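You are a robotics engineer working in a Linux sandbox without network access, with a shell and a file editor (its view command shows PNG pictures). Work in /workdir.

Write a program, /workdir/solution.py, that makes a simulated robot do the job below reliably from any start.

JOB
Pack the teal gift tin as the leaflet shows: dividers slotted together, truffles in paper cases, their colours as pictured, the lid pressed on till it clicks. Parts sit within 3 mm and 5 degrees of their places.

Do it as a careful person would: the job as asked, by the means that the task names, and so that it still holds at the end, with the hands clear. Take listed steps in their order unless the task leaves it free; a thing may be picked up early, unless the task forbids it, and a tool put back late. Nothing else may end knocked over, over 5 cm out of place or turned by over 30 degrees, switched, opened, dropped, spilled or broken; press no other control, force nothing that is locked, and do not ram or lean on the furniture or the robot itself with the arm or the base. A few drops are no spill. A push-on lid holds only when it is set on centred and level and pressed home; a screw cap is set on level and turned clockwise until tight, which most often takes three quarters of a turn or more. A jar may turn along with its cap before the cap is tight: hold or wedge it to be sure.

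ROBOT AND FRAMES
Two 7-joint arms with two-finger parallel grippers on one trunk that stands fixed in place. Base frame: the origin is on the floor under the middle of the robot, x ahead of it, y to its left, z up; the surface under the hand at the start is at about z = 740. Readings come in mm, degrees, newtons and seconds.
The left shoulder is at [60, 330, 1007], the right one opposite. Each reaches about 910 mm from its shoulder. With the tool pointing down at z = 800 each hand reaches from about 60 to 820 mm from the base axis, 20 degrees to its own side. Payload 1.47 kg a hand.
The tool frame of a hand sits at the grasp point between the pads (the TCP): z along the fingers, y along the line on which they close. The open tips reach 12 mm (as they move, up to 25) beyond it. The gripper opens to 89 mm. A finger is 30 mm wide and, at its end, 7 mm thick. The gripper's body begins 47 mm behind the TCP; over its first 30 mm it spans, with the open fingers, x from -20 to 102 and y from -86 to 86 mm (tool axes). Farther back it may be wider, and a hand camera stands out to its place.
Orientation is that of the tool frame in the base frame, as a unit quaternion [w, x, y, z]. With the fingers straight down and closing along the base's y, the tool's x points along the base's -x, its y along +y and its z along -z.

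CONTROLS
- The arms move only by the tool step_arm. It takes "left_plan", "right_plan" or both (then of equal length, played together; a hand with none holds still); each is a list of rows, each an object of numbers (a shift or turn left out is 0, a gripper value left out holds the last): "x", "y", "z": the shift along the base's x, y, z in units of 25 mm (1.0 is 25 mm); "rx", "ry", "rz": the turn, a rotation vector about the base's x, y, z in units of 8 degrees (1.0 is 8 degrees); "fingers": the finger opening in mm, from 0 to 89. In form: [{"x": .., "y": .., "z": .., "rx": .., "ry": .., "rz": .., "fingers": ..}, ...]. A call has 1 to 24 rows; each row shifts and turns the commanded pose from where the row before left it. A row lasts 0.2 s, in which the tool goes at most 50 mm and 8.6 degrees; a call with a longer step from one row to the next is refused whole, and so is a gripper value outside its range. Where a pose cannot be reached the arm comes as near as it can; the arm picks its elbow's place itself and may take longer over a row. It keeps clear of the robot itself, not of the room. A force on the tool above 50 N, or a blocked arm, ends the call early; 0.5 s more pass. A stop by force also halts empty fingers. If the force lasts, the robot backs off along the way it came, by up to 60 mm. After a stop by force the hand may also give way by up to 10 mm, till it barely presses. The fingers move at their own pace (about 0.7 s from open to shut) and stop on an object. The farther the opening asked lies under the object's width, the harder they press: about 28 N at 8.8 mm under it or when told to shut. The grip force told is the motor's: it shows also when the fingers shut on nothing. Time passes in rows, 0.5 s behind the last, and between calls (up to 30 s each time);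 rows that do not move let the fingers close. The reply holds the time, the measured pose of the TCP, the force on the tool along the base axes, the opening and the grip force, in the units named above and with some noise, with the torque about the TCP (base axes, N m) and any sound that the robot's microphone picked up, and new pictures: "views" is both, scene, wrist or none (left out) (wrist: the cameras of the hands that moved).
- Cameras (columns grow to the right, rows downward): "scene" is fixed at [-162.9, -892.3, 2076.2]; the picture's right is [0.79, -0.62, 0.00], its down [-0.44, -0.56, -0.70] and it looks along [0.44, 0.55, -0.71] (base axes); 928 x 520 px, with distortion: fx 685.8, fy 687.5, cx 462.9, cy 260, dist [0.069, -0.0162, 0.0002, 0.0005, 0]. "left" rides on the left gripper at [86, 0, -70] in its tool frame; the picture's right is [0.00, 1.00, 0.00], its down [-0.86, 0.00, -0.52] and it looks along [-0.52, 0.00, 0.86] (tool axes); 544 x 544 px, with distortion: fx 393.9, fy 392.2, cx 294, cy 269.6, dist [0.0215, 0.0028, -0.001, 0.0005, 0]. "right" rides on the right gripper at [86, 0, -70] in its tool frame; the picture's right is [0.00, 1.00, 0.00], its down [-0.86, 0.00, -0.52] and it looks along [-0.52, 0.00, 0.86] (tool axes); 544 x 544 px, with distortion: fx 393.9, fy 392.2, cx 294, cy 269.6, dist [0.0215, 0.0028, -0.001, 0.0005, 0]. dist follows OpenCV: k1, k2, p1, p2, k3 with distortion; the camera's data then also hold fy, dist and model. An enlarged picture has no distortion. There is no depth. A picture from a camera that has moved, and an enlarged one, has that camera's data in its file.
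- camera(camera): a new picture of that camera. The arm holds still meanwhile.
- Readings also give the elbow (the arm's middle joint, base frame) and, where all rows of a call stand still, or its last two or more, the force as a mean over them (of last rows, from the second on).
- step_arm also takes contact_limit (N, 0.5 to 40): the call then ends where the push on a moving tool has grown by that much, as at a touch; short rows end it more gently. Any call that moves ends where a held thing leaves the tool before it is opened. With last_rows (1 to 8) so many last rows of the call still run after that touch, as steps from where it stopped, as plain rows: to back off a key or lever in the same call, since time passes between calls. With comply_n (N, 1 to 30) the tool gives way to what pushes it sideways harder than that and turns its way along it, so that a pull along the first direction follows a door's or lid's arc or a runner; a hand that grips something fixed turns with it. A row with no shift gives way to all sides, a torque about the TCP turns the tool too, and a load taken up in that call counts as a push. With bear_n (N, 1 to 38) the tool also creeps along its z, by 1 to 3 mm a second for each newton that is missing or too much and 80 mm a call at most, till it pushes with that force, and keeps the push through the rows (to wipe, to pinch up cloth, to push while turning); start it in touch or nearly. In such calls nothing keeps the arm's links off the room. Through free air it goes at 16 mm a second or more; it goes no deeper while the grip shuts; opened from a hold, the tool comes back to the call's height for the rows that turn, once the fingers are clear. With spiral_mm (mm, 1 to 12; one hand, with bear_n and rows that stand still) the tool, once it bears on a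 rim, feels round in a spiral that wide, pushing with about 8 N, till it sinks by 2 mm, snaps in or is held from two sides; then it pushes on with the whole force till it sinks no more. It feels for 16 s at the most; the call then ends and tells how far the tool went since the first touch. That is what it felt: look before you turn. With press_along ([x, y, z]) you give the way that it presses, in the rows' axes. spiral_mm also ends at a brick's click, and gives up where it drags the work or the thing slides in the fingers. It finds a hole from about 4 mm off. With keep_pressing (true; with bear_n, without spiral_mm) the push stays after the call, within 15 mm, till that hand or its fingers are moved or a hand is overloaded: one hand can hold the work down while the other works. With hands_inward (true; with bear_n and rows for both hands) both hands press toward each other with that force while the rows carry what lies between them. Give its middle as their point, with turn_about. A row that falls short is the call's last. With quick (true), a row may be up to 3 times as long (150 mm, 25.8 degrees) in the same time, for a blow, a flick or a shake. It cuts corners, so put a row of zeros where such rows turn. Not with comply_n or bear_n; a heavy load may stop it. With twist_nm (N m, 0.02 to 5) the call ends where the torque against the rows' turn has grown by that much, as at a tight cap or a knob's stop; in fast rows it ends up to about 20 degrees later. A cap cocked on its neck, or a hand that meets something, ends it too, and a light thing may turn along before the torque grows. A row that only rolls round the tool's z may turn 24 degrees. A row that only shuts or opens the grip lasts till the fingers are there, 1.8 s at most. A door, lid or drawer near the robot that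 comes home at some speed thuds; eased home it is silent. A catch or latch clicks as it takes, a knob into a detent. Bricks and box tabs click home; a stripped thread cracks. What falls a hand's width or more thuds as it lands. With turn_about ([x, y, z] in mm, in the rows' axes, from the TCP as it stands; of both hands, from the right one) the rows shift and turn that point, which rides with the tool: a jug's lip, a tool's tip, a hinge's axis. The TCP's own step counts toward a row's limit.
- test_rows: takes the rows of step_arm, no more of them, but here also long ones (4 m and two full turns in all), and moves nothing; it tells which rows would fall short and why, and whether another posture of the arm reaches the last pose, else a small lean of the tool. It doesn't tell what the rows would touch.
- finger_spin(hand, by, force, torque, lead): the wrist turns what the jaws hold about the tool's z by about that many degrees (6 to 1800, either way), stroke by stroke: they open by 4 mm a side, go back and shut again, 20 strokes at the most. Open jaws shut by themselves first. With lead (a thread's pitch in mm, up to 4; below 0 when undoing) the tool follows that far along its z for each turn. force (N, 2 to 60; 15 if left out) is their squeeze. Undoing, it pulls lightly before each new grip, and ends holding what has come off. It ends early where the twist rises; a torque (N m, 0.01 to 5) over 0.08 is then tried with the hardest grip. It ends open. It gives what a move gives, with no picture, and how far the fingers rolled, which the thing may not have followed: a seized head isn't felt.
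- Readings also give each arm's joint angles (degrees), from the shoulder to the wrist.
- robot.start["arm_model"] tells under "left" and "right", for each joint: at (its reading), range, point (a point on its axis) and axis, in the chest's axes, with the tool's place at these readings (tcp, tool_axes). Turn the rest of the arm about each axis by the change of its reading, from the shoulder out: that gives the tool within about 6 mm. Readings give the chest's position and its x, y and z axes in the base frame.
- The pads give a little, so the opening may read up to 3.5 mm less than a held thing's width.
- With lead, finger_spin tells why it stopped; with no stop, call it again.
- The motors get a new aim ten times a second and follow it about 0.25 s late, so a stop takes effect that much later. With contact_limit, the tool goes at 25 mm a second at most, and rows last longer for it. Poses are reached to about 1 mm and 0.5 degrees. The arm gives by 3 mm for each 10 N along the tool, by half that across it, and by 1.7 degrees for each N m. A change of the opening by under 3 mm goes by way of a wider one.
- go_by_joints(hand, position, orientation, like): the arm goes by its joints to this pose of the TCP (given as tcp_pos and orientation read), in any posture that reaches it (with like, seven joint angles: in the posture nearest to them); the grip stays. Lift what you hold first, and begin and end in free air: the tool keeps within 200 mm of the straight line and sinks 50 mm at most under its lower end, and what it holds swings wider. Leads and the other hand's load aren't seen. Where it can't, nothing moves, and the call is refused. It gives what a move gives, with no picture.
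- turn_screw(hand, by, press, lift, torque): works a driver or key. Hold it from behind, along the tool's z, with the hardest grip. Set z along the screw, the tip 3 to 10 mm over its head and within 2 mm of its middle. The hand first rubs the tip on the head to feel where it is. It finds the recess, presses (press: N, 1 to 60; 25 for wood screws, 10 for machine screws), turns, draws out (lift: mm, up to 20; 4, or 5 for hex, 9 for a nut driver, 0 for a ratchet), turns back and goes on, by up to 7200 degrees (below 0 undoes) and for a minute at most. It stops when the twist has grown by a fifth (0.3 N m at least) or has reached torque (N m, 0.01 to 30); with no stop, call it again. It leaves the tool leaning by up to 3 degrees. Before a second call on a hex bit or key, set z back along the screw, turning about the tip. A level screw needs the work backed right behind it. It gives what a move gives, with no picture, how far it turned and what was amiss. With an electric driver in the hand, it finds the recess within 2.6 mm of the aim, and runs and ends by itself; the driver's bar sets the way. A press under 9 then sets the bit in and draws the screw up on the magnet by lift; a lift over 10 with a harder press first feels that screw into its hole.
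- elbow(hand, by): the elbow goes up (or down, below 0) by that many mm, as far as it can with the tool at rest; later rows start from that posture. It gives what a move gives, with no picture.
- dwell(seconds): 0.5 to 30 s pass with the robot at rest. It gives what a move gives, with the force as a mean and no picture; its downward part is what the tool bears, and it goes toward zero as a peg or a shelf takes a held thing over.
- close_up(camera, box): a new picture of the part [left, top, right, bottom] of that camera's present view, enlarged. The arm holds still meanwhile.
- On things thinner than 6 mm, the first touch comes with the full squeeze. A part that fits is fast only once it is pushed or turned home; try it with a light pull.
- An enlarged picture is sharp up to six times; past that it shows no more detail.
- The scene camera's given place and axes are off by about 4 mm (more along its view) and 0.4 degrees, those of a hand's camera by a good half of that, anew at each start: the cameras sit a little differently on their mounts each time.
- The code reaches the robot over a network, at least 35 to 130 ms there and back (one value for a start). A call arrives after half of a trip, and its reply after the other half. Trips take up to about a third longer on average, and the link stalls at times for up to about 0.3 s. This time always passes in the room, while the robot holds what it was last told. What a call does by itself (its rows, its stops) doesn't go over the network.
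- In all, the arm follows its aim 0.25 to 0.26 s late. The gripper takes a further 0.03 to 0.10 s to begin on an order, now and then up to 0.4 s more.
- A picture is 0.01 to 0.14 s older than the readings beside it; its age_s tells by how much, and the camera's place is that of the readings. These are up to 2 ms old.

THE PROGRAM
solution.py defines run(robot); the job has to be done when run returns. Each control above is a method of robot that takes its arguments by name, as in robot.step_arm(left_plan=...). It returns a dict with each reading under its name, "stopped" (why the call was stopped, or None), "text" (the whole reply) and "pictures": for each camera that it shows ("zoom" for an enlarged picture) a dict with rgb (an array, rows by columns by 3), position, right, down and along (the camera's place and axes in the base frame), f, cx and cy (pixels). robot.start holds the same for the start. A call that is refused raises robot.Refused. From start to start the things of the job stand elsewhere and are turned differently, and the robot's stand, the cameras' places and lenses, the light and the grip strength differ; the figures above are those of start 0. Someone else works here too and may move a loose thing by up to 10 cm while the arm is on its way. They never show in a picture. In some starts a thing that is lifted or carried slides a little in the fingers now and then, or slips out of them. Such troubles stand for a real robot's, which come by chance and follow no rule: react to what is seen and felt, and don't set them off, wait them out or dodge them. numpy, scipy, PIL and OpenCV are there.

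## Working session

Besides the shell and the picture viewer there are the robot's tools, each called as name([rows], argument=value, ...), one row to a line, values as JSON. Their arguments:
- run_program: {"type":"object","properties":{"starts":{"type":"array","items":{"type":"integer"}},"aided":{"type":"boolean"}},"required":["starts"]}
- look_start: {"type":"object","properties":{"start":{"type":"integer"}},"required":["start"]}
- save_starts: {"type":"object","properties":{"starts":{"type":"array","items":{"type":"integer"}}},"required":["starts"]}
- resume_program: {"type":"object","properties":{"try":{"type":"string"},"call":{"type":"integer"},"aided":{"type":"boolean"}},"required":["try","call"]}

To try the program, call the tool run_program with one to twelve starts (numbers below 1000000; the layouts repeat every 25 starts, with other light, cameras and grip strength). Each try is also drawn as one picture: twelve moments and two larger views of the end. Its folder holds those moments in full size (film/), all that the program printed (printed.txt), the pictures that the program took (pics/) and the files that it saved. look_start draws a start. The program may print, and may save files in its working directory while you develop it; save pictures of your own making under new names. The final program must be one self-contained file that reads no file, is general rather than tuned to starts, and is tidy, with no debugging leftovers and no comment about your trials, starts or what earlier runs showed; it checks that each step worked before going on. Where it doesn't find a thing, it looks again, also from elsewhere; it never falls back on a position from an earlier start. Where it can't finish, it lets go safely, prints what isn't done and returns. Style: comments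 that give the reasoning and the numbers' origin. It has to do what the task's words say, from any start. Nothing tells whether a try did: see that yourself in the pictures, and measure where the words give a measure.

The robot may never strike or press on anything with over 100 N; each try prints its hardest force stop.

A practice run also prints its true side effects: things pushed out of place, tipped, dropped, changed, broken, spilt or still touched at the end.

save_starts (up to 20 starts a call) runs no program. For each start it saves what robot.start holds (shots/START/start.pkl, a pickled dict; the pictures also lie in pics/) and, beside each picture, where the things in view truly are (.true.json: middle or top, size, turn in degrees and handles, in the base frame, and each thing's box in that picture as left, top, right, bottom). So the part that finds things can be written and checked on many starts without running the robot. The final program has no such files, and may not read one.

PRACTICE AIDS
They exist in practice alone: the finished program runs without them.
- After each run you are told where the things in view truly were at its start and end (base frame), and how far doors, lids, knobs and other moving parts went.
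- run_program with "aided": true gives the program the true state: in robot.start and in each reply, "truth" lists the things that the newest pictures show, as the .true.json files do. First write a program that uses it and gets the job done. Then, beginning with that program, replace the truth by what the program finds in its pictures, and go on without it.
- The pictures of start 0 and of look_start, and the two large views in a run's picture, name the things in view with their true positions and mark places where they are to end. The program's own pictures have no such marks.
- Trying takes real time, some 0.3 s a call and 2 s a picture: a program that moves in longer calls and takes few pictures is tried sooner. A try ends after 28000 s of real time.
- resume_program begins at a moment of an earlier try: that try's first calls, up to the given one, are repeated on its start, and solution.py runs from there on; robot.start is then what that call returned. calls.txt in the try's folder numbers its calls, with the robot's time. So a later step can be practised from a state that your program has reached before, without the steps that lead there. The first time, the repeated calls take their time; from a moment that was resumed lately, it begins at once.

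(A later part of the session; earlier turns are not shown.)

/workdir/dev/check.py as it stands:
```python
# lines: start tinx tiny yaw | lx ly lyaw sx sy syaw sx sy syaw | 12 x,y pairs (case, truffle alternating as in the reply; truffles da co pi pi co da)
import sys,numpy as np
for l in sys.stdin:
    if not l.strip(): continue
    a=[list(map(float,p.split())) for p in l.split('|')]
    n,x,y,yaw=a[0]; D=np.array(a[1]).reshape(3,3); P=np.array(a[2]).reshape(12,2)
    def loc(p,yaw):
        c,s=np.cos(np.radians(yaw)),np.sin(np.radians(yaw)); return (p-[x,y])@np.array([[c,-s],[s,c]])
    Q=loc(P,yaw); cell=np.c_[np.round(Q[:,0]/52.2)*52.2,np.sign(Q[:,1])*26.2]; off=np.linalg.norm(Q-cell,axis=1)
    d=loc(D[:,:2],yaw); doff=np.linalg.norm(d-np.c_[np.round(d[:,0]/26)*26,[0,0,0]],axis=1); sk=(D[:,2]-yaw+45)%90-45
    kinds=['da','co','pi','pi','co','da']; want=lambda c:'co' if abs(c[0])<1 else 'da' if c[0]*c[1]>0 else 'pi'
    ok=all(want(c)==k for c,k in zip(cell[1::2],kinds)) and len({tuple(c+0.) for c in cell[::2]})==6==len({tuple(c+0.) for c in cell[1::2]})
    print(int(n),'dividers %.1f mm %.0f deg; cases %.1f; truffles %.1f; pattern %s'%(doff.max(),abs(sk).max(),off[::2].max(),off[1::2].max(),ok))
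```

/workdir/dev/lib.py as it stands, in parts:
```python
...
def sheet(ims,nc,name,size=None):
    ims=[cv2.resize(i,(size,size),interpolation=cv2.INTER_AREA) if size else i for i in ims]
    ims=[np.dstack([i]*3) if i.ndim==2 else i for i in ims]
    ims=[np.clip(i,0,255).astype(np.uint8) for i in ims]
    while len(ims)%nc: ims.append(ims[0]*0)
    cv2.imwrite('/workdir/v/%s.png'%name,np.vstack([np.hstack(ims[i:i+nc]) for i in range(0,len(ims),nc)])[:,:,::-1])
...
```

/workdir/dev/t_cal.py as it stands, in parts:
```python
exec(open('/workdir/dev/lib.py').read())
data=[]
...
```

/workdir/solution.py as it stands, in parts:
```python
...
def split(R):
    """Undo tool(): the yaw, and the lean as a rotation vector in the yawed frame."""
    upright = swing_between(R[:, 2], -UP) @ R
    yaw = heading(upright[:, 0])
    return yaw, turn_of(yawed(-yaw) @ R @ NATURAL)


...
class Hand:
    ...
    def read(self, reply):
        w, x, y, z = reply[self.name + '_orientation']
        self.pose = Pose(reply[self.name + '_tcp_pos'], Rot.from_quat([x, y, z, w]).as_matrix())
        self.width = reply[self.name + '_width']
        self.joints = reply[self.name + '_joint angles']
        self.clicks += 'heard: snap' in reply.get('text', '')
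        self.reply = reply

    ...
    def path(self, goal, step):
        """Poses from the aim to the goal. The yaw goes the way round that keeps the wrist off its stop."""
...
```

run_program(starts=[133,134,135,136,138,139,140,141,142,143,145,146])

```text
start 133: the program ran to its end; ended at 1025 s after 653 calls; force stops 0; side effects: none; picture: runs/061_start133/film.png
truly, at the start (base frame, mm): gift tin middle [589.0, 10.0, 776.0], turned -90.0 degrees; long divider middle [795.0, 225.0, 771.0], turned -90.0 degrees; short divider middle [723.0, 225.0, 771.0], turned -90.0 degrees; short divider middle [759.0, 225.0, 771.0], turned -90.0 degrees; paper case middle [527.0, 261.0, 763.0], turned -64.0 degrees; dark truffle middle [714.0, -167.0, 774.0], turned -90.0 degrees; paper case middle [862.0, 307.0, 756.0], turned 42.0 degrees; coconut truffle middle [654.0, -167.0, 774.0], turned -40.0 degrees; paper case middle [493.0, 136.0, 763.0], turned 92.0 degrees; pistachio truffle middle [714.0, -283.0, 774.0], turned 10.0 degrees; paper case middle [602.0, 376.0, 763.0], turned 77.0 degrees; pistachio truffle middle [654.0, -225.0, 774.0], turned 60.0 degrees; paper case middle [606.0, 241.0, 763.0], turned 103.0 degrees; coconut truffle middle [654.0, -283.0, 774.0], turned 110.0 degrees; paper case middle [497.0, 342.0, 763.0], turned -84.0 degrees; dark truffle middle [714.0, -225.0, 774.0], turned 160.0 degrees
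truly, at the end (base frame, mm): gift tin middle [590.0, 10.0, 776.0], turned -90.0 degrees; long divider middle [590.0, 9.0, 773.0], turned 90.0 degrees; short divider middle [590.0, 35.0, 773.0], turned 0.0 degrees; short divider middle [590.0, -17.0, 773.0], turned 0.0 degrees; paper case middle [615.0, 62.0, 769.0], turned -67.0 degrees; dark truffle middle [563.0, 63.0, 777.0], turned -107.0 degrees; paper case middle [565.0, -43.0, 769.0], turned 51.0 degrees; coconut truffle middle [616.0, 10.0, 777.0], turned -55.0 degrees; paper case middle [563.0, 62.0, 769.0], turned 94.0 degrees; pistachio truffle middle [564.0, -43.0, 777.0], turned 4.0 degrees; paper case middle [615.0, 9.0, 769.0], turned 74.0 degrees; pistachio truffle middle [614.0, 62.0, 777.0], turned 49.0 degrees; paper case middle [563.0, 10.0, 769.0], turned 106.0 degrees; coconut truffle middle [563.0, 10.0, 777.0], turned 110.0 degrees; paper case middle [616.0, -42.0, 769.0], turned -82.0 degrees; dark truffle middle [615.0, -42.0, 777.0], turned 148.0 degrees
paper case 6: the fingers are empty
The tin is packed.

start 134: the program ran to its end; ended at 1147 s after 759 calls; force stops 0; side effects: none; picture: runs/061_start134/film.png
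truly, at the start (base frame, mm): gift tin middle [539.0, 10.0, 776.0], turned -90.0 degrees; long divider middle [745.0, 225.0, 771.0], turned -90.0 degrees; short divider middle [673.0, 225.0, 771.0], turned -90.0 degrees; short divider middle [709.0, 225.0, 771.0], turned -90.0 degrees; paper case middle [552.0, 133.0, 763.0], turned -169.0 degrees; dark truffle middle [664.0, -167.0, 774.0], turned -90.0 degrees; paper case middle [440.0, 94.0, 763.0], turned -71.0 degrees; coconut truffle middle [604.0, -167.0, 774.0], turned -40.0 degrees; paper case middle [533.0, 252.0, 763.0], turned -62.0 degrees; pistachio truffle middle [664.0, -283.0, 774.0], turned 10.0 degrees; paper case middle [454.0, 319.0, 763.0], turned -116.0 degrees; pistachio truffle middle [604.0, -225.0, 774.0], turned 60.0 degrees; paper case middle [453.0, 190.0, 763.0], turned -32.0 degrees; coconut truffle middle [604.0, -283.0, 774.0], turned 110.0 degrees; paper case middle [637.0, 360.0, 763.0], turned -4.0 degrees; dark truffle middle [664.0, -225.0, 774.0], turned 160.0 degrees
truly, at the end (base frame, mm): gift tin middle [540.0, 9.0, 776.0], turned -91.0 degrees; long divider middle [539.0, 8.0, 773.0], turned -91.0 degrees; short divider middle [539.0, -17.0, 773.0], turned 0.0 degrees; short divider middle [540.0, 35.0, 773.0], turned -1.0 degrees; paper case middle [566.0, 61.0, 769.0], turned -171.0 degrees; dark truffle middle [513.0, 61.0, 777.0], turned -110.0 degrees; paper case middle [513.0, 9.0, 769.0], turned -72.0 degrees; coconut truffle middle [513.0, 9.0, 777.0], turned -58.0 degrees; paper case middle [566.0, 8.0, 769.0], turned -63.0 degrees; pistachio truffle middle [513.0, -43.0, 777.0], turned 0.0 degrees; paper case middle [513.0, -43.0, 769.0], turned -110.0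 degrees; pistachio truffle middle [566.0, 60.0, 777.0], turned 47.0 degrees; paper case middle [513.0, 61.0, 769.0], turned -36.0 degrees; coconut truffle middle [565.0, 8.0, 777.0], turned 108.0 degrees; paper case middle [564.0, -44.0, 769.0], turned -1.0 degrees; dark truffle middle [565.0, -45.0, 777.0], turned 144.0 degrees
The tin is packed.

start 135: the program ran to its end; ended at 1064 s after 646 calls; force stops 0; side effects: none; picture: runs/061_start135/film.png
truly, at the start (base frame, mm): gift tin middle [506.0, 31.0, 776.0], turned 25.0 degrees; long divider middle [745.0, 225.0, 771.0], turned -90.0 degrees; short divider middle [673.0, 225.0, 771.0], turned -90.0 degrees; short divider middle [709.0, 225.0, 771.0], turned -90.0 degrees; paper case middle [436.0, 167.0, 763.0], turned -160.0 degrees; dark truffle middle [664.0, -167.0, 774.0], turned -90.0 degrees; paper case middle [534.0, 264.0, 763.0], turned 6.0 degrees; coconut truffle middle [604.0, -167.0, 774.0], turned -40.0 degrees; paper case middle [596.0, 377.0, 763.0], turned 53.0 degrees; pistachio truffle middle [664.0, -283.0, 774.0], turned 10.0 degrees; paper case middle [459.0, 328.0, 763.0], turned 142.0 degrees; pistachio truffle middle [604.0, -225.0, 774.0], turned 60.0 degrees; paper case middle [605.0, 182.0, 763.0], turned -94.0 degrees; coconut truffle middle [604.0, -283.0, 774.0], turned 110.0 degrees; paper case middle [675.0, 364.0, 763.0], turned 72.0 degrees; dark truffle middle [664.0, -225.0, 774.0], turned 160.0 degrees
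truly, at the end (base frame, mm): gift tin middle [522.0, 5.0, 776.0], turned 28.0 degrees; long divider middle [523.0, 6.0, 773.0], turned -152.0 degrees; short divider middle [500.0, -7.0, 773.0], turned -62.0 degrees; short divider middle [546.0, 18.0, 773.0], turned -62.0 degrees; paper case middle [489.0, -41.0, 769.0], turned -163.0 degrees; dark truffle middle [489.0, -41.0, 777.0], turned 6.0 degrees; paper case middle [511.0, 29.0, 769.0], turned -85.0 degrees; coconut truffle middle [510.0, 29.0, 777.0], turned 61.0 degrees; paper case middle [535.0, -17.0, 769.0], turned -34.0 degrees; pistachio truffle middle [581.0, 7.0, 777.0], turned 120.0 degrees; paper case middle [580.0, 7.0, 769.0], turned 50.0 degrees; pistachio truffle middle [464.0, 5.0, 777.0], turned 166.0 degrees; paper case middle [464.0, 5.0, 769.0], turned 179.0 degrees; coconut truffle middle [535.0, -17.0, 777.0], turned -134.0 degrees; paper case middle [556.0, 54.0, 769.0], turned -20.0 degrees; dark truffle middle [556.0, 55.0, 777.0], turned -96.0 degrees
Moving the tin: the fingers missed the wall
The tin is packed.

start 136: the program ran to its end; ended at 1045 s after 708 calls; force stops 0; side effects: none; picture: runs/061_start136/film.png
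truly, at the start (base frame, mm): gift tin middle [589.0, 60.0, 776.0], turned -90.0 degrees; long divider middle [795.0, 275.0, 771.0], turned -90.0 degrees; short divider middle [723.0, 275.0, 771.0], turned -90.0 degrees; short divider middle [759.0, 275.0, 771.0], turned -90.0 degrees; paper case middle [507.0, 242.0, 763.0], turned 125.0 degrees; dark truffle middle [714.0, -117.0, 774.0], turned -90.0 degrees; paper case middle [667.0, 214.0, 763.0], turned 147.0 degrees; coconut truffle middle [654.0, -117.0, 774.0], turned -40.0 degrees; paper case middle [742.0, 403.0, 763.0], turned -83.0 degrees; pistachio truffle middle [714.0, -233.0, 774.0], turned 10.0 degrees; paper case middle [512.0, 390.0, 763.0], turned -82.0 degrees; pistachio truffle middle [654.0, -175.0, 774.0], turned 60.0 degrees; paper case middle [618.0, 344.0, 763.0], turned -164.0 degrees; coconut truffle middle [654.0, -233.0, 774.0], turned 110.0 degrees; paper case middle [492.0, 75.0, 763.0], turned -117.0 degrees; dark truffle middle [714.0, -175.0, 774.0], turned 160.0 degrees
truly, at the end (base frame, mm): gift tin middle [590.0, 60.0, 776.0], turned -90.0 degrees; long divider middle [591.0, 59.0, 773.0], turned -90.0 degrees; short divider middle [591.0, 86.0, 773.0], turned 0.0 degrees; short divider middle [591.0, 34.0, 773.0], turned 0.0 degrees; paper case middle [564.0, 112.0, 769.0], turned 125.0 degrees; dark truffle middle [564.0, 112.0, 777.0], turned -108.0 degrees; paper case middle [617.0, 113.0, 769.0], turned 144.0 degrees; coconut truffle middle [616.0, 60.0, 777.0], turned -61.0 degrees; paper case middle [616.0, 7.0, 769.0], turned -76.0 degrees; pistachio truffle middle [565.0, 7.0, 777.0], turned -1.0 degrees; paper case middle [565.0, 59.0, 769.0], turned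 -81.0 degrees; pistachio truffle middle [616.0, 112.0, 777.0], turned 42.0 degrees; paper case middle [617.0, 60.0, 769.0], turned -166.0 degrees; coconut truffle middle [564.0, 60.0, 777.0], turned 104.0 degrees; paper case middle [565.0, 8.0, 769.0], turned -114.0 degrees; dark truffle middle [617.0, 7.0, 777.0], turned 144.0 degrees
The tin is packed.

start 138: the program ran to its end; ended at 863 s after 548 calls; force stops 0; side effects: none; picture: runs/061_start138/film.png
truly, at the start (base frame, mm): gift tin middle [519.0, 53.0, 776.0], turned -2.0 degrees; long divider middle [745.0, 225.0, 771.0], turned -90.0 degrees; short divider middle [673.0, 225.0, 771.0], turned -90.0 degrees; short divider middle [709.0, 225.0, 771.0], turned -90.0 degrees; paper case middle [529.0, 160.0, 763.0], turned -90.0 degrees; dark truffle middle [664.0, -167.0, 774.0], turned -90.0 degrees; paper case middle [596.0, 365.0, 763.0], turned 42.0 degrees; coconut truffle middle [604.0, -167.0, 774.0], turned -40.0 degrees; paper case middle [436.0, 191.0, 763.0], turned -129.0 degrees; pistachio truffle middle [664.0, -283.0, 774.0], turned 10.0 degrees; paper case middle [690.0, 321.0, 763.0], turned 113.0 degrees; pistachio truffle middle [604.0, -225.0, 774.0], turned 60.0 degrees; paper case middle [547.0, 227.0, 763.0], turned 59.0 degrees; coconut truffle middle [604.0, -283.0, 774.0], turned 110.0 degrees; paper case middle [456.0, 356.0, 763.0], turned -78.0 degrees; dark truffle middle [664.0, -225.0, 774.0], turned 160.0 degrees
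truly, at the end (base frame, mm): gift tin middle [518.0, 53.0, 776.0], turned -2.0 degrees; long divider middle [519.0, 53.0, 773.0], turned -2.0 degrees; short divider middle [493.0, 54.0, 773.0], turned -91.0 degrees; short divider middle [544.0, 52.0, 773.0], turned -91.0 degrees; paper case middle [569.0, 25.0, 769.0], turned -91.0 degrees; dark truffle middle [571.0, 76.0, 777.0], turned -22.0 degrees; paper case middle [467.0, 80.0, 769.0], turned 39.0 degrees; coconut truffle middle [519.0, 79.0, 777.0], turned 31.0 degrees; paper case middle [465.0, 28.0, 769.0], turned -130.0 degrees; pistachio truffle middle [569.0, 24.0, 777.0], turned 89.0 degrees; paper case middle [519.0, 78.0, 769.0], turned 109.0 degrees; pistachio truffle middle [466.0, 80.0, 777.0], turned 136.0 degrees; paper case middle [571.0, 77.0, 769.0], turned 61.0 degrees; coconut truffle middle [516.0, 27.0, 777.0], turned -164.0 degrees; paper case middle [517.0, 27.0, 769.0], turned -76.0 degrees; dark truffle middle [465.0, 29.0, 777.0], turned -125.0 degrees
The tin is packed.

start 139: the program ran to its end; ended at 954 s after 622 calls; force stops 0; side effects: none; picture: runs/061_start139/film.png
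truly, at the start (base frame, mm): gift tin middle [589.0, -40.0, 776.0], turned -90.0 degrees; long divider middle [795.0, 175.0, 771.0], turned -90.0 degrees; short divider middle [723.0, 175.0, 771.0], turned -90.0 degrees; short divider middle [759.0, 175.0, 771.0], turned -90.0 degrees; paper case middle [861.0, 263.0, 756.0], turned -133.0 degrees; dark truffle middle [714.0, -217.0, 774.0], turned -90.0 degrees; paper case middle [619.0, 239.0, 763.0], turned -5.0 degrees; coconut truffle middle [654.0, -217.0, 774.0], turned -40.0 degrees; paper case middle [490.0, -18.0, 763.0], turned -95.0 degrees; pistachio truffle middle [714.0, -333.0, 774.0], turned 10.0 degrees; paper case middle [531.0, -181.0, 763.0], turned -44.0 degrees; pistachio truffle middle [654.0, -275.0, 774.0], turned 60.0 degrees; paper case middle [594.0, 314.0, 763.0], turned -19.0 degrees; coconut truffle middle [654.0, -333.0, 774.0], turned 110.0 degrees; paper case middle [491.0, 116.0, 763.0], turned 131.0 degrees; dark truffle middle [714.0, -275.0, 774.0], turned 160.0 degrees
truly, at the end (base frame, mm): gift tin middle [589.0, -41.0, 776.0], turned -90.0 degrees; long divider middle [589.0, -41.0, 773.0], turned -90.0 degrees; short divider middle [589.0, -15.0, 773.0], turned 1.0 degrees; short divider middle [589.0, -67.0, 773.0], turned 1.0 degrees; paper case middle [563.0, -93.0, 769.0], turned -178.0 degrees; dark truffle middle [562.0, 10.0, 777.0], turned -102.0 degrees; paper case middle [615.0, -40.0, 769.0], turned -2.0 degrees; coconut truffle middle [615.0, -39.0, 777.0], turned -48.0 degrees; paper case middle [562.0, 11.0, 769.0], turned -98.0 degrees; pistachio truffle middle [614.0, 11.0, 777.0], turned 7.0 degrees; paper case middle [562.0, -41.0, 769.0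], turned 45.0 degrees; pistachio truffle middle [563.0, -93.0, 777.0], turned 56.0 degrees; paper case middle [615.0, 11.0, 769.0], turned -19.0 degrees; coconut truffle middle [563.0, -41.0, 777.0], turned 109.0 degrees; paper case middle [616.0, -92.0, 769.0], turned 130.0 degrees; dark truffle middle [616.0, -92.0, 777.0], turned 153.0 degrees
The tin is packed.

start 140: the program ran to its end; ended at 1107 s after 748 calls; force stops 0; side effects: none; picture: runs/061_start140/film.png
truly, at the start (base frame, mm): gift tin middle [555.0, 119.0, 776.0], turned -113.0 degrees; long divider middle [795.0, 325.0, 771.0], turned -90.0 degrees; short divider middle [723.0, 325.0, 771.0], turned -90.0 degrees; short divider middle [759.0, 325.0, 771.0], turned -90.0 degrees; paper case middle [578.0, 323.0, 763.0], turned -61.0 degrees; dark truffle middle [714.0, -67.0, 774.0], turned -90.0 degrees; paper case middle [534.0, 467.0, 763.0], turned 162.0 degrees; coconut truffle middle [654.0, -67.0, 774.0], turned -40.0 degrees; paper case middle [628.0, 485.0, 763.0], turned 71.0 degrees; pistachio truffle middle [714.0, -183.0, 774.0], turned 10.0 degrees; paper case middle [508.0, 257.0, 763.0], turned -45.0 degrees; pistachio truffle middle [654.0, -125.0, 774.0], turned 60.0 degrees; paper case middle [513.0, 395.0, 763.0], turned -28.0 degrees; coconut truffle middle [654.0, -183.0, 774.0], turned 110.0 degrees; paper case middle [623.0, 400.0, 763.0], turned -33.0 degrees; dark truffle middle [714.0, -125.0, 774.0], turned 160.0 degrees
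truly, at the end (base frame, mm): gift tin middle [547.0, 95.0, 776.0], turned -94.0 degrees; long divider middle [547.0, 95.0, 773.0], turned 86.0 degrees; short divider middle [546.0, 69.0, 773.0], turned -4.0 degrees; short divider middle [549.0, 121.0, 773.0], turned -4.0 degrees; paper case middle [570.0, 41.0, 769.0], turned -40.0 degrees; dark truffle middle [570.0, 39.0, 777.0], turned -114.0 degrees; paper case middle [520.0, 96.0, 769.0], turned -178.0 degrees; coconut truffle middle [521.0, 96.0, 777.0], turned -81.0 degrees; paper case middle [517.0, 44.0, 769.0], turned 91.0 degrees; pistachio truffle middle [517.0, 44.0, 777.0], turned -3.0 degrees; paper case middle [576.0, 145.0, 769.0], turned -25.0 degrees; pistachio truffle middle [577.0, 145.0, 777.0], turned 31.0 degrees; paper case middle [573.0, 93.0, 769.0], turned -6.0 degrees; coconut truffle middle [572.0, 92.0, 777.0], turned 94.0 degrees; paper case middle [524.0, 149.0, 769.0], turned -10.0 degrees; dark truffle middle [524.0, 148.0, 777.0], turned 153.0 degrees
The tin is packed.

start 141: the program ran to its end; ended at 1152 s after 715 calls; force stops 0; side effects: none; picture: runs/061_start141/film.png
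truly, at the start (base frame, mm): gift tin middle [505.0, 27.0, 776.0], turned -55.0 degrees; long divider middle [795.0, 325.0, 771.0], turned -90.0 degrees; short divider middle [723.0, 325.0, 771.0], turned -90.0 degrees; short divider middle [759.0, 325.0, 771.0], turned -90.0 degrees; paper case middle [488.0, 199.0, 763.0], turned 15.0 degrees; dark truffle middle [714.0, -67.0, 774.0], turned -90.0 degrees; paper case middle [706.0, 463.0, 763.0], turned 2.0 degrees; coconut truffle middle [654.0, -67.0, 774.0], turned -40.0 degrees; paper case middle [494.0, 295.0, 763.0], turned 154.0 degrees; pistachio truffle middle [714.0, -183.0, 774.0], turned 10.0 degrees; paper case middle [864.0, 389.0, 749.0], turned 167.0 degrees; pistachio truffle middle [654.0, -125.0, 774.0], turned 60.0 degrees; paper case middle [583.0, 482.0, 763.0], turned 174.0 degrees; coconut truffle middle [654.0, -183.0, 774.0], turned 110.0 degrees; paper case middle [515.0, 362.0, 763.0], turned -97.0 degrees; dark truffle middle [714.0, -125.0, 774.0], turned 160.0 degrees
truly, at the end (base frame, mm): gift tin middle [570.0, 51.0, 776.0], turned -65.0 degrees; long divider middle [570.0, 51.0, 773.0], turned -65.0 degrees; short divider middle [560.0, 75.0, 773.0], turned 24.0 degrees; short divider middle [581.0, 28.0, 773.0], turned -156.0 degrees; paper case middle [616.0, 14.0, 769.0], turned -70.0 degrees; dark truffle middle [524.0, 88.0, 777.0], turned -82.0 degrees; paper case middle [572.0, 109.0, 769.0], turned -86.0 degrees; coconut truffle middle [593.0, 63.0, 777.0], turned -41.0 degrees; paper case middle [524.0, 88.0, 769.0], turned 66.0 degrees; pistachio truffle middle [572.0, 109.0, 777.0], turned -20.0 degrees; paper case middle [547.0, 40.0, 769.0], turned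 79.0 degrees; pistachio truffle middle [568.0, -8.0, 777.0], turned 63.0 degrees; paper case middle [593.0, 63.0, 769.0], turned 82.0 degrees; coconut truffle middle [546.0, 39.0, 777.0], turned 123.0 degrees; paper case middle [569.0, -8.0, 769.0], turned 180.0 degrees; dark truffle middle [616.0, 14.0, 777.0], turned -178.0 degrees
paper case 4: the fingers are empty
The tin is packed.

start 142: the program ran to its end; ended at 1118 s after 716 calls; force stops 0; side effects: none; picture: runs/061_start142/film.png
truly, at the start (base frame, mm): gift tin middle [460.0, -18.0, 775.0], turned -174.0 degrees; long divider middle [745.0, 225.0, 771.0], turned -90.0 degrees; short divider middle [673.0, 225.0, 771.0], turned -90.0 degrees; short divider middle [709.0, 225.0, 771.0], turned -90.0 degrees; paper case middle [514.0, 122.0, 763.0], turned -106.0 degrees; dark truffle middle [664.0, -167.0, 774.0], turned -90.0 degrees; paper case middle [590.0, 89.0, 763.0], turned 120.0 degrees; coconut truffle middle [604.0, -167.0, 774.0], turned -40.0 degrees; paper case middle [446.0, 288.0, 763.0], turned 37.0 degrees; pistachio truffle middle [664.0, -283.0, 774.0], turned 10.0 degrees; paper case middle [487.0, 369.0, 763.0], turned -40.0 degrees; pistachio truffle middle [604.0, -225.0, 774.0], turned 60.0 degrees; paper case middle [691.0, 319.0, 763.0], turned -91.0 degrees; coconut truffle middle [604.0, -283.0, 774.0], turned 110.0 degrees; paper case middle [601.0, 370.0, 763.0], turned -19.0 degrees; dark truffle middle [664.0, -225.0, 774.0], turned 160.0 degrees
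truly, at the end (base frame, mm): gift tin middle [525.0, -17.0, 776.0], turned -173.0 degrees; long divider middle [526.0, -17.0, 773.0], turned -173.0 degrees; short divider middle [499.0, -20.0, 773.0], turned -83.0 degrees; short divider middle [551.0, -14.0, 773.0], turned -84.0 degrees; paper case middle [523.0, 9.0, 769.0], turned -102.0 degrees; dark truffle middle [477.0, -50.0, 777.0], turned -15.0 degrees; paper case middle [529.0, -43.0, 769.0], turned 30.0 degrees; coconut truffle middle [528.0, -42.0, 777.0], turned 38.0 degrees; paper case middle [579.0, -37.0, 769.0], turned 39.0 degrees; pistachio truffle middle [471.0, 4.0, 777.0], turned 97.0 degrees; paper case middle [476.0, -49.0, 769.0], turned -126.0 degrees; pistachio truffle middle [580.0, -38.0, 777.0], turned 143.0 degrees; paper case middle [470.0, 3.0, 769.0], turned 177.0 degrees; coconut truffle middle [523.0, 9.0, 777.0], turned -155.0 degrees; paper case middle [573.0, 14.0, 769.0], turned -23.0 degrees; dark truffle middle [573.0, 15.0, 777.0], turned -98.0 degrees
The tin is packed.

start 143: the program ran to its end; ended at 1099 s after 732 calls; force stops 0; side effects: none; picture: runs/061_start143/film.png
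truly, at the start (base frame, mm): gift tin middle [528.0, 141.0, 776.0], turned -101.0 degrees; long divider middle [741.0, 383.0, 771.0], turned -90.0 degrees; short divider middle [669.0, 382.0, 771.0], turned -90.0 degrees; short divider middle [705.0, 383.0, 771.0], turned -90.0 degrees; paper case middle [599.0, 426.0, 763.0], turned 17.0 degrees; dark truffle middle [661.0, -10.0, 774.0], turned -90.0 degrees; paper case middle [447.0, 494.0, 763.0], turned 47.0 degrees; coconut truffle middle [601.0, -10.0, 774.0], turned -40.0 degrees; paper case middle [512.0, 493.0, 763.0], turned 3.0 degrees; pistachio truffle middle [662.0, -126.0, 774.0], turned 10.0 degrees; paper case middle [655.0, 499.0, 763.0], turned 97.0 degrees; pistachio truffle middle [602.0, -68.0, 774.0], turned 60.0 degrees; paper case middle [613.0, 307.0, 763.0], turned -48.0 degrees; coconut truffle middle [602.0, -126.0, 774.0], turned 110.0 degrees; paper case middle [446.0, 382.0, 763.0], turned 137.0 degrees; dark truffle middle [662.0, -68.0, 774.0], turned 160.0 degrees
truly, at the end (base frame, mm): gift tin middle [512.0, 124.0, 776.0], turned -101.0 degrees; long divider middle [512.0, 123.0, 773.0], turned -101.0 degrees; short divider middle [507.0, 98.0, 773.0], turned -12.0 degrees; short divider middle [517.0, 149.0, 773.0], turned -12.0 degrees; paper case middle [486.0, 129.0, 769.0], turned 18.0 degrees; dark truffle middle [528.0, 66.0, 777.0], turned -126.0 degrees; paper case middle [537.0, 118.0, 769.0], turned 47.0 degrees; coconut truffle middle [485.0, 129.0, 777.0], turned -85.0 degrees; paper case middle [498.0, 180.0, 769.0], turned 3.0 degrees; pistachio truffle middle [476.0, 77.0, 777.0], turned -17.0 degrees; paper case middle [547.0, 169.0, 769.0], turned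 96.0 degrees; pistachio truffle middle [548.0, 169.0, 777.0], turned 27.0 degrees; paper case middle [476.0, 77.0, 769.0], turned -47.0 degrees; coconut truffle middle [538.0, 118.0, 777.0], turned 78.0 degrees; paper case middle [527.0, 67.0, 769.0], turned 133.0 degrees; dark truffle middle [498.0, 179.0, 777.0], turned 137.0 degrees
paper case 2: the fingers are empty
The tin is packed.

start 145: the program ran to its end; ended at 904 s after 593 calls; force stops 0; side effects: none; picture: runs/061_start145/film.png
truly, at the start (base frame, mm): gift tin middle [513.0, 74.0, 776.0], turned 113.0 degrees; long divider middle [745.0, 275.0, 771.0], turned -90.0 degrees; short divider middle [673.0, 275.0, 771.0], turned -90.0 degrees; short divider middle [709.0, 275.0, 771.0], turned -90.0 degrees; paper case middle [613.0, 290.0, 763.0], turned -147.0 degrees; dark truffle middle [664.0, -117.0, 774.0], turned -90.0 degrees; paper case middle [495.0, 278.0, 763.0], turned 11.0 degrees; coconut truffle middle [604.0, -117.0, 774.0], turned -40.0 degrees; paper case middle [449.0, 359.0, 763.0], turned -18.0 degrees; pistachio truffle middle [664.0, -233.0, 774.0], turned 10.0 degrees; paper case middle [603.0, 218.0, 763.0], turned 76.0 degrees; pistachio truffle middle [604.0, -175.0, 774.0], turned 60.0 degrees; paper case middle [697.0, 363.0, 763.0], turned -91.0 degrees; coconut truffle middle [604.0, -233.0, 774.0], turned 110.0 degrees; paper case middle [627.0, 372.0, 763.0], turned 162.0 degrees; dark truffle middle [664.0, -175.0, 774.0], turned 160.0 degrees
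truly, at the end (base frame, mm): gift tin middle [513.0, 74.0, 776.0], turned 113.0 degrees; long divider middle [514.0, 74.0, 773.0], turned -67.0 degrees; short divider middle [523.0, 50.0, 773.0], turned 23.0 degrees; short divider middle [504.0, 98.0, 773.0], turned 23.0 degrees; paper case middle [468.0, 112.0, 769.0], turned 120.0 degrees; dark truffle middle [468.0, 113.0, 777.0], turned -83.0 degrees; paper case middle [558.0, 37.0, 769.0], turned -76.0 degrees; coconut truffle middle [537.0, 85.0, 777.0], turned -40.0 degrees; paper case middle [516.0, 133.0, 769.0], turned -105.0 degrees; pistachio truffle middle [516.0, 133.0, 777.0], turned 21.0 degrees; paper case middle [537.0, 84.0, 769.0], turned -12.0 degrees; pistachio truffle middle [509.0, 17.0, 777.0], turned 65.0 degrees; paper case middle [510.0, 16.0, 769.0], turned -178.0 degrees; coconut truffle middle [490.0, 65.0, 777.0], turned 125.0 degrees; paper case middle [489.0, 65.0, 769.0], turned 74.0 degrees; dark truffle middle [558.0, 37.0, 777.0], turned -129.0 degrees
The tin is packed.

start 146: the program ran to its end; ended at 961 s after 623 calls; force stops 0; side effects: none; picture: runs/061_start146/film.png
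truly, at the start (base frame, mm): gift tin middle [589.0, 60.0, 776.0], turned -90.0 degrees; long divider middle [795.0, 275.0, 771.0], turned -90.0 degrees; short divider middle [723.0, 275.0, 771.0], turned -90.0 degrees; short divider middle [759.0, 275.0, 771.0], turned -90.0 degrees; paper case middle [746.0, 408.0, 763.0], turned -34.0 degrees; dark truffle middle [714.0, -117.0, 774.0], turned -90.0 degrees; paper case middle [536.0, 325.0, 763.0], turned -16.0 degrees; coconut truffle middle [654.0, -117.0, 774.0], turned -40.0 degrees; paper case middle [469.0, 149.0, 757.0], turned -108.0 degrees; pistachio truffle middle [714.0, -233.0, 774.0], turned 10.0 degrees; paper case middle [500.0, 237.0, 763.0], turned 155.0 degrees; pistachio truffle middle [654.0, -175.0, 774.0], turned 60.0 degrees; paper case middle [508.0, 400.0, 763.0], turned 118.0 degrees; coconut truffle middle [654.0, -233.0, 774.0], turned 110.0 degrees; paper case middle [609.0, 301.0, 763.0], turned -129.0 degrees; dark truffle middle [714.0, -175.0, 774.0], turned 160.0 degrees
truly, at the end (base frame, mm): gift tin middle [589.0, 60.0, 776.0], turned -90.0 degrees; long divider middle [590.0, 59.0, 773.0], turned -90.0 degrees; short divider middle [590.0, 85.0, 773.0], turned -1.0 degrees; short divider middle [590.0, 33.0, 773.0], turned 0.0 degrees; paper case middle [615.0, 9.0, 769.0], turned -36.0 degrees; dark truffle middle [563.0, 113.0, 777.0], turned -108.0 degrees; paper case middle [615.0, 60.0, 769.0], turned -15.0 degrees; coconut truffle middle [616.0, 60.0, 777.0], turned -61.0 degrees; paper case middle [562.0, 8.0, 769.0], turned 38.0 degrees; pistachio truffle middle [563.0, 8.0, 777.0], turned -4.0 degrees; paper case middle [563.0, 60.0, 769.0], turned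 152.0 degrees; pistachio truffle middle [616.0, 112.0, 777.0], turned 43.0 degrees; paper case middle [565.0, 112.0, 769.0], turned 114.0 degrees; coconut truffle middle [563.0, 60.0, 777.0], turned 103.0 degrees; paper case middle [615.0, 111.0, 769.0], turned -126.0 degrees; dark truffle middle [615.0, 9.0, 777.0], turned 161.0 degrees
The tin is packed.
```

```bash
cd /workdir; python3 dev/check.py <<'E'
133 590 10 -90|590 9 90 590 35 0 590 -17 0|615 62 563 63 565 -43 616 10 563 62 564 -43 615 9 614 62 563 10 563 10 616 -42 615 -42
134 540 9 -91|539 8 -91 539 -17 0 540 35 -1|566 61 513 61 513 9 513 9 566 8 513 -43 513 -43 566 60 513 61 565 8 564 -44 565 -45
135 522 5 28|523 6 -152 500 -7 -62 546 18 -62|489 -41 489 -41 511 29 510 29 535 -17 581 7 580 7 464 5 464 5 535 -17 556 54 556 55
136 590 60 -90|591 59 -90 591 86 0 591 34 0|564 112 564 112 617 113 616 60 616 7 565 7 565 59 616 112 617 60 564 60 565 8 617 7
138 518 53 -2|519 53 -2 493 54 -91 544 52 -91|569 25 571 76 467 80 519 79 465 28 569 24 519 78 466 80 571 77 516 27 517 27 465 29
139 589 -41 -90|589 -41 -90 589 -15 1 589 -67 1|563 -93 562 10 615 -40 615 -39 562 11 614 11 562 -41 563 -93 615 11 563 -41 616 -92 616 -92
140 547 95 -94|547 95 86 546 69 -4 549 121 -4|570 41 570 39 520 96 521 96 517 44 517 44 576 145 577 145 573 93 572 92 524 149 524 148
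141 570 51 -65|570 51 -65 560 75 24 581 28 -156|616 14 524 88 572 109 593 63 524 88 572 109 547 40 568 -8 593 63 546 39 569 -8 616 14
142 525 -17 -173|526 -17 -173 499 -20 -83 551 -14 -84|523 9 477 -50 529 -43 528 -42 579 -37 471 4 476 -49 580 -38 470 3 523 9 573 14 573 15
143 512 124 -101|512 123 -101 507 98 -12 517 149 -12|486 129 528 66 537 118 485 129 498 180 476 77 547 169 548 169 476 77 538 118 527 67 498 179
145 513 74 113|514 74 -67 523 50 23 504 98 23|468 112 468 113 558 37 537 85 516 133 516 133 537 84 509 17 510 16 490 65 489 65 558 37
146 589 60 -90|590 59 -90 590 85 -1 590 33 0|615 9 563 113 615 60 616 60 562 8 563 8 563 60 616 112 565 112 563 60 615 111 615 9
E
sed -i 's/060_/061_/' /tmp/s.py; cat > /tmp/s.py <<'E'
exec(open('/workdir/dev/lib.py').read())
ims=[]
for r in sorted(glob.glob('/workdir/runs/061_*')):
    im=cv2.imread(sorted(glob.glob(r+'/pics/*_zoom.png'),key=lambda f:int(os.path.basename(f).split('_')[0]))[-1])[:,:,::-1].copy(); cv2.putText(im,r[-3:],(5,30),0,1,(255,255,0),2); ims.append(im)
sheet(ims,4,'a',280)
E
rm -f v/a.png; python3 /tmp/s.py; cmp solution.py keep/final_v3.py && cmp solution.py runs/061_start146/solution.py && echo same; python3 -m pyflakes solution.py; grep -n -i "open(\|pickle\|truth\|debug\|trial\|TODO\|start [0-9]\|imwrite\|^import\|^from" solution.py; grep -n "print(" solution.py
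```

```text
133 dividers 1.0 mm 0 deg; cases 1.6; truffles 2.2; pattern True
134 dividers 1.4 mm 1 deg; cases 1.8; truffles 1.8; pattern True
135 dividers 1.4 mm 0 deg; cases 1.8; truffles 2.4; pattern True
136 dividers 1.4 mm 0 deg; cases 1.6; truffles 1.4; pattern True
138 dividers 1.0 mm 1 deg; cases 1.2; truffles 1.4; pattern True
139 dividers 0.0 mm 1 deg; cases 1.4; truffles 2.0; pattern True
140 dividers 0.8 mm 0 deg; cases 1.2; truffles 2.2; pattern True
141 dividers 1.1 mm 1 deg; cases 1.2; truffles 1.2; pattern True
142 dividers 1.0 mm 1 deg; cases 1.5; truffles 1.7; pattern True
143 dividers 1.0 mm 1 deg; cases 1.8; truffles 2.2; pattern True
145 dividers 1.2 mm 0 deg; cases 1.2; truffles 1.7; pattern True
146 dividers 1.4 mm 1 deg; cases 2.2; truffles 1.2; pattern True
same
8:import numpy as np
9:import cv2
10:from scipy import ndimage, optimize
11:from scipy.spatial.transform import Rotation as Rot
1129:        print(f'The {hand.name} camera cannot be calibrated, and is used as told.')
1184:                print('Moving the tin:', trouble)
1939:            print(f'{left[0].name}: {trouble}')
1955:        print('The tin is packed.')
1957:        print(f'Stopped: {trouble}. Not done:', ', '.join(step.name for step in left))
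1963:                print(f'Clearing the {hand.name} hand: {trouble}')
python3.13: No module named pyflakes
```

View /workdir/v/a.png

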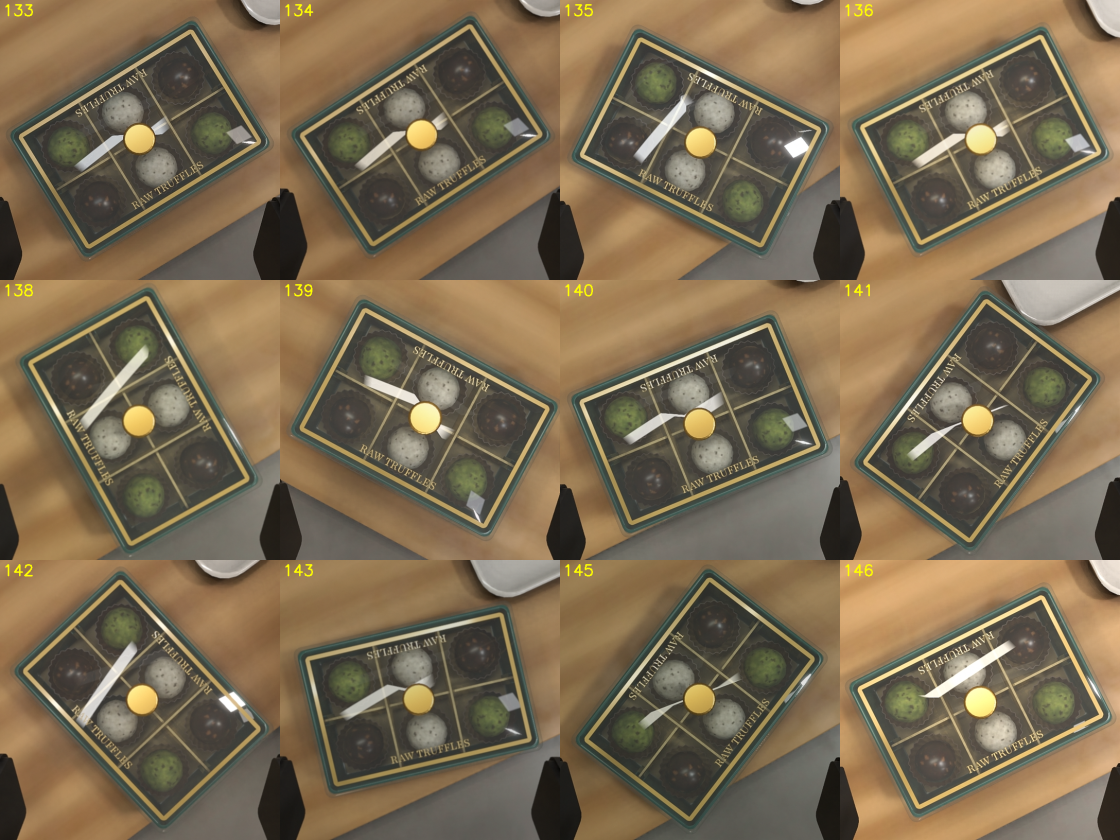

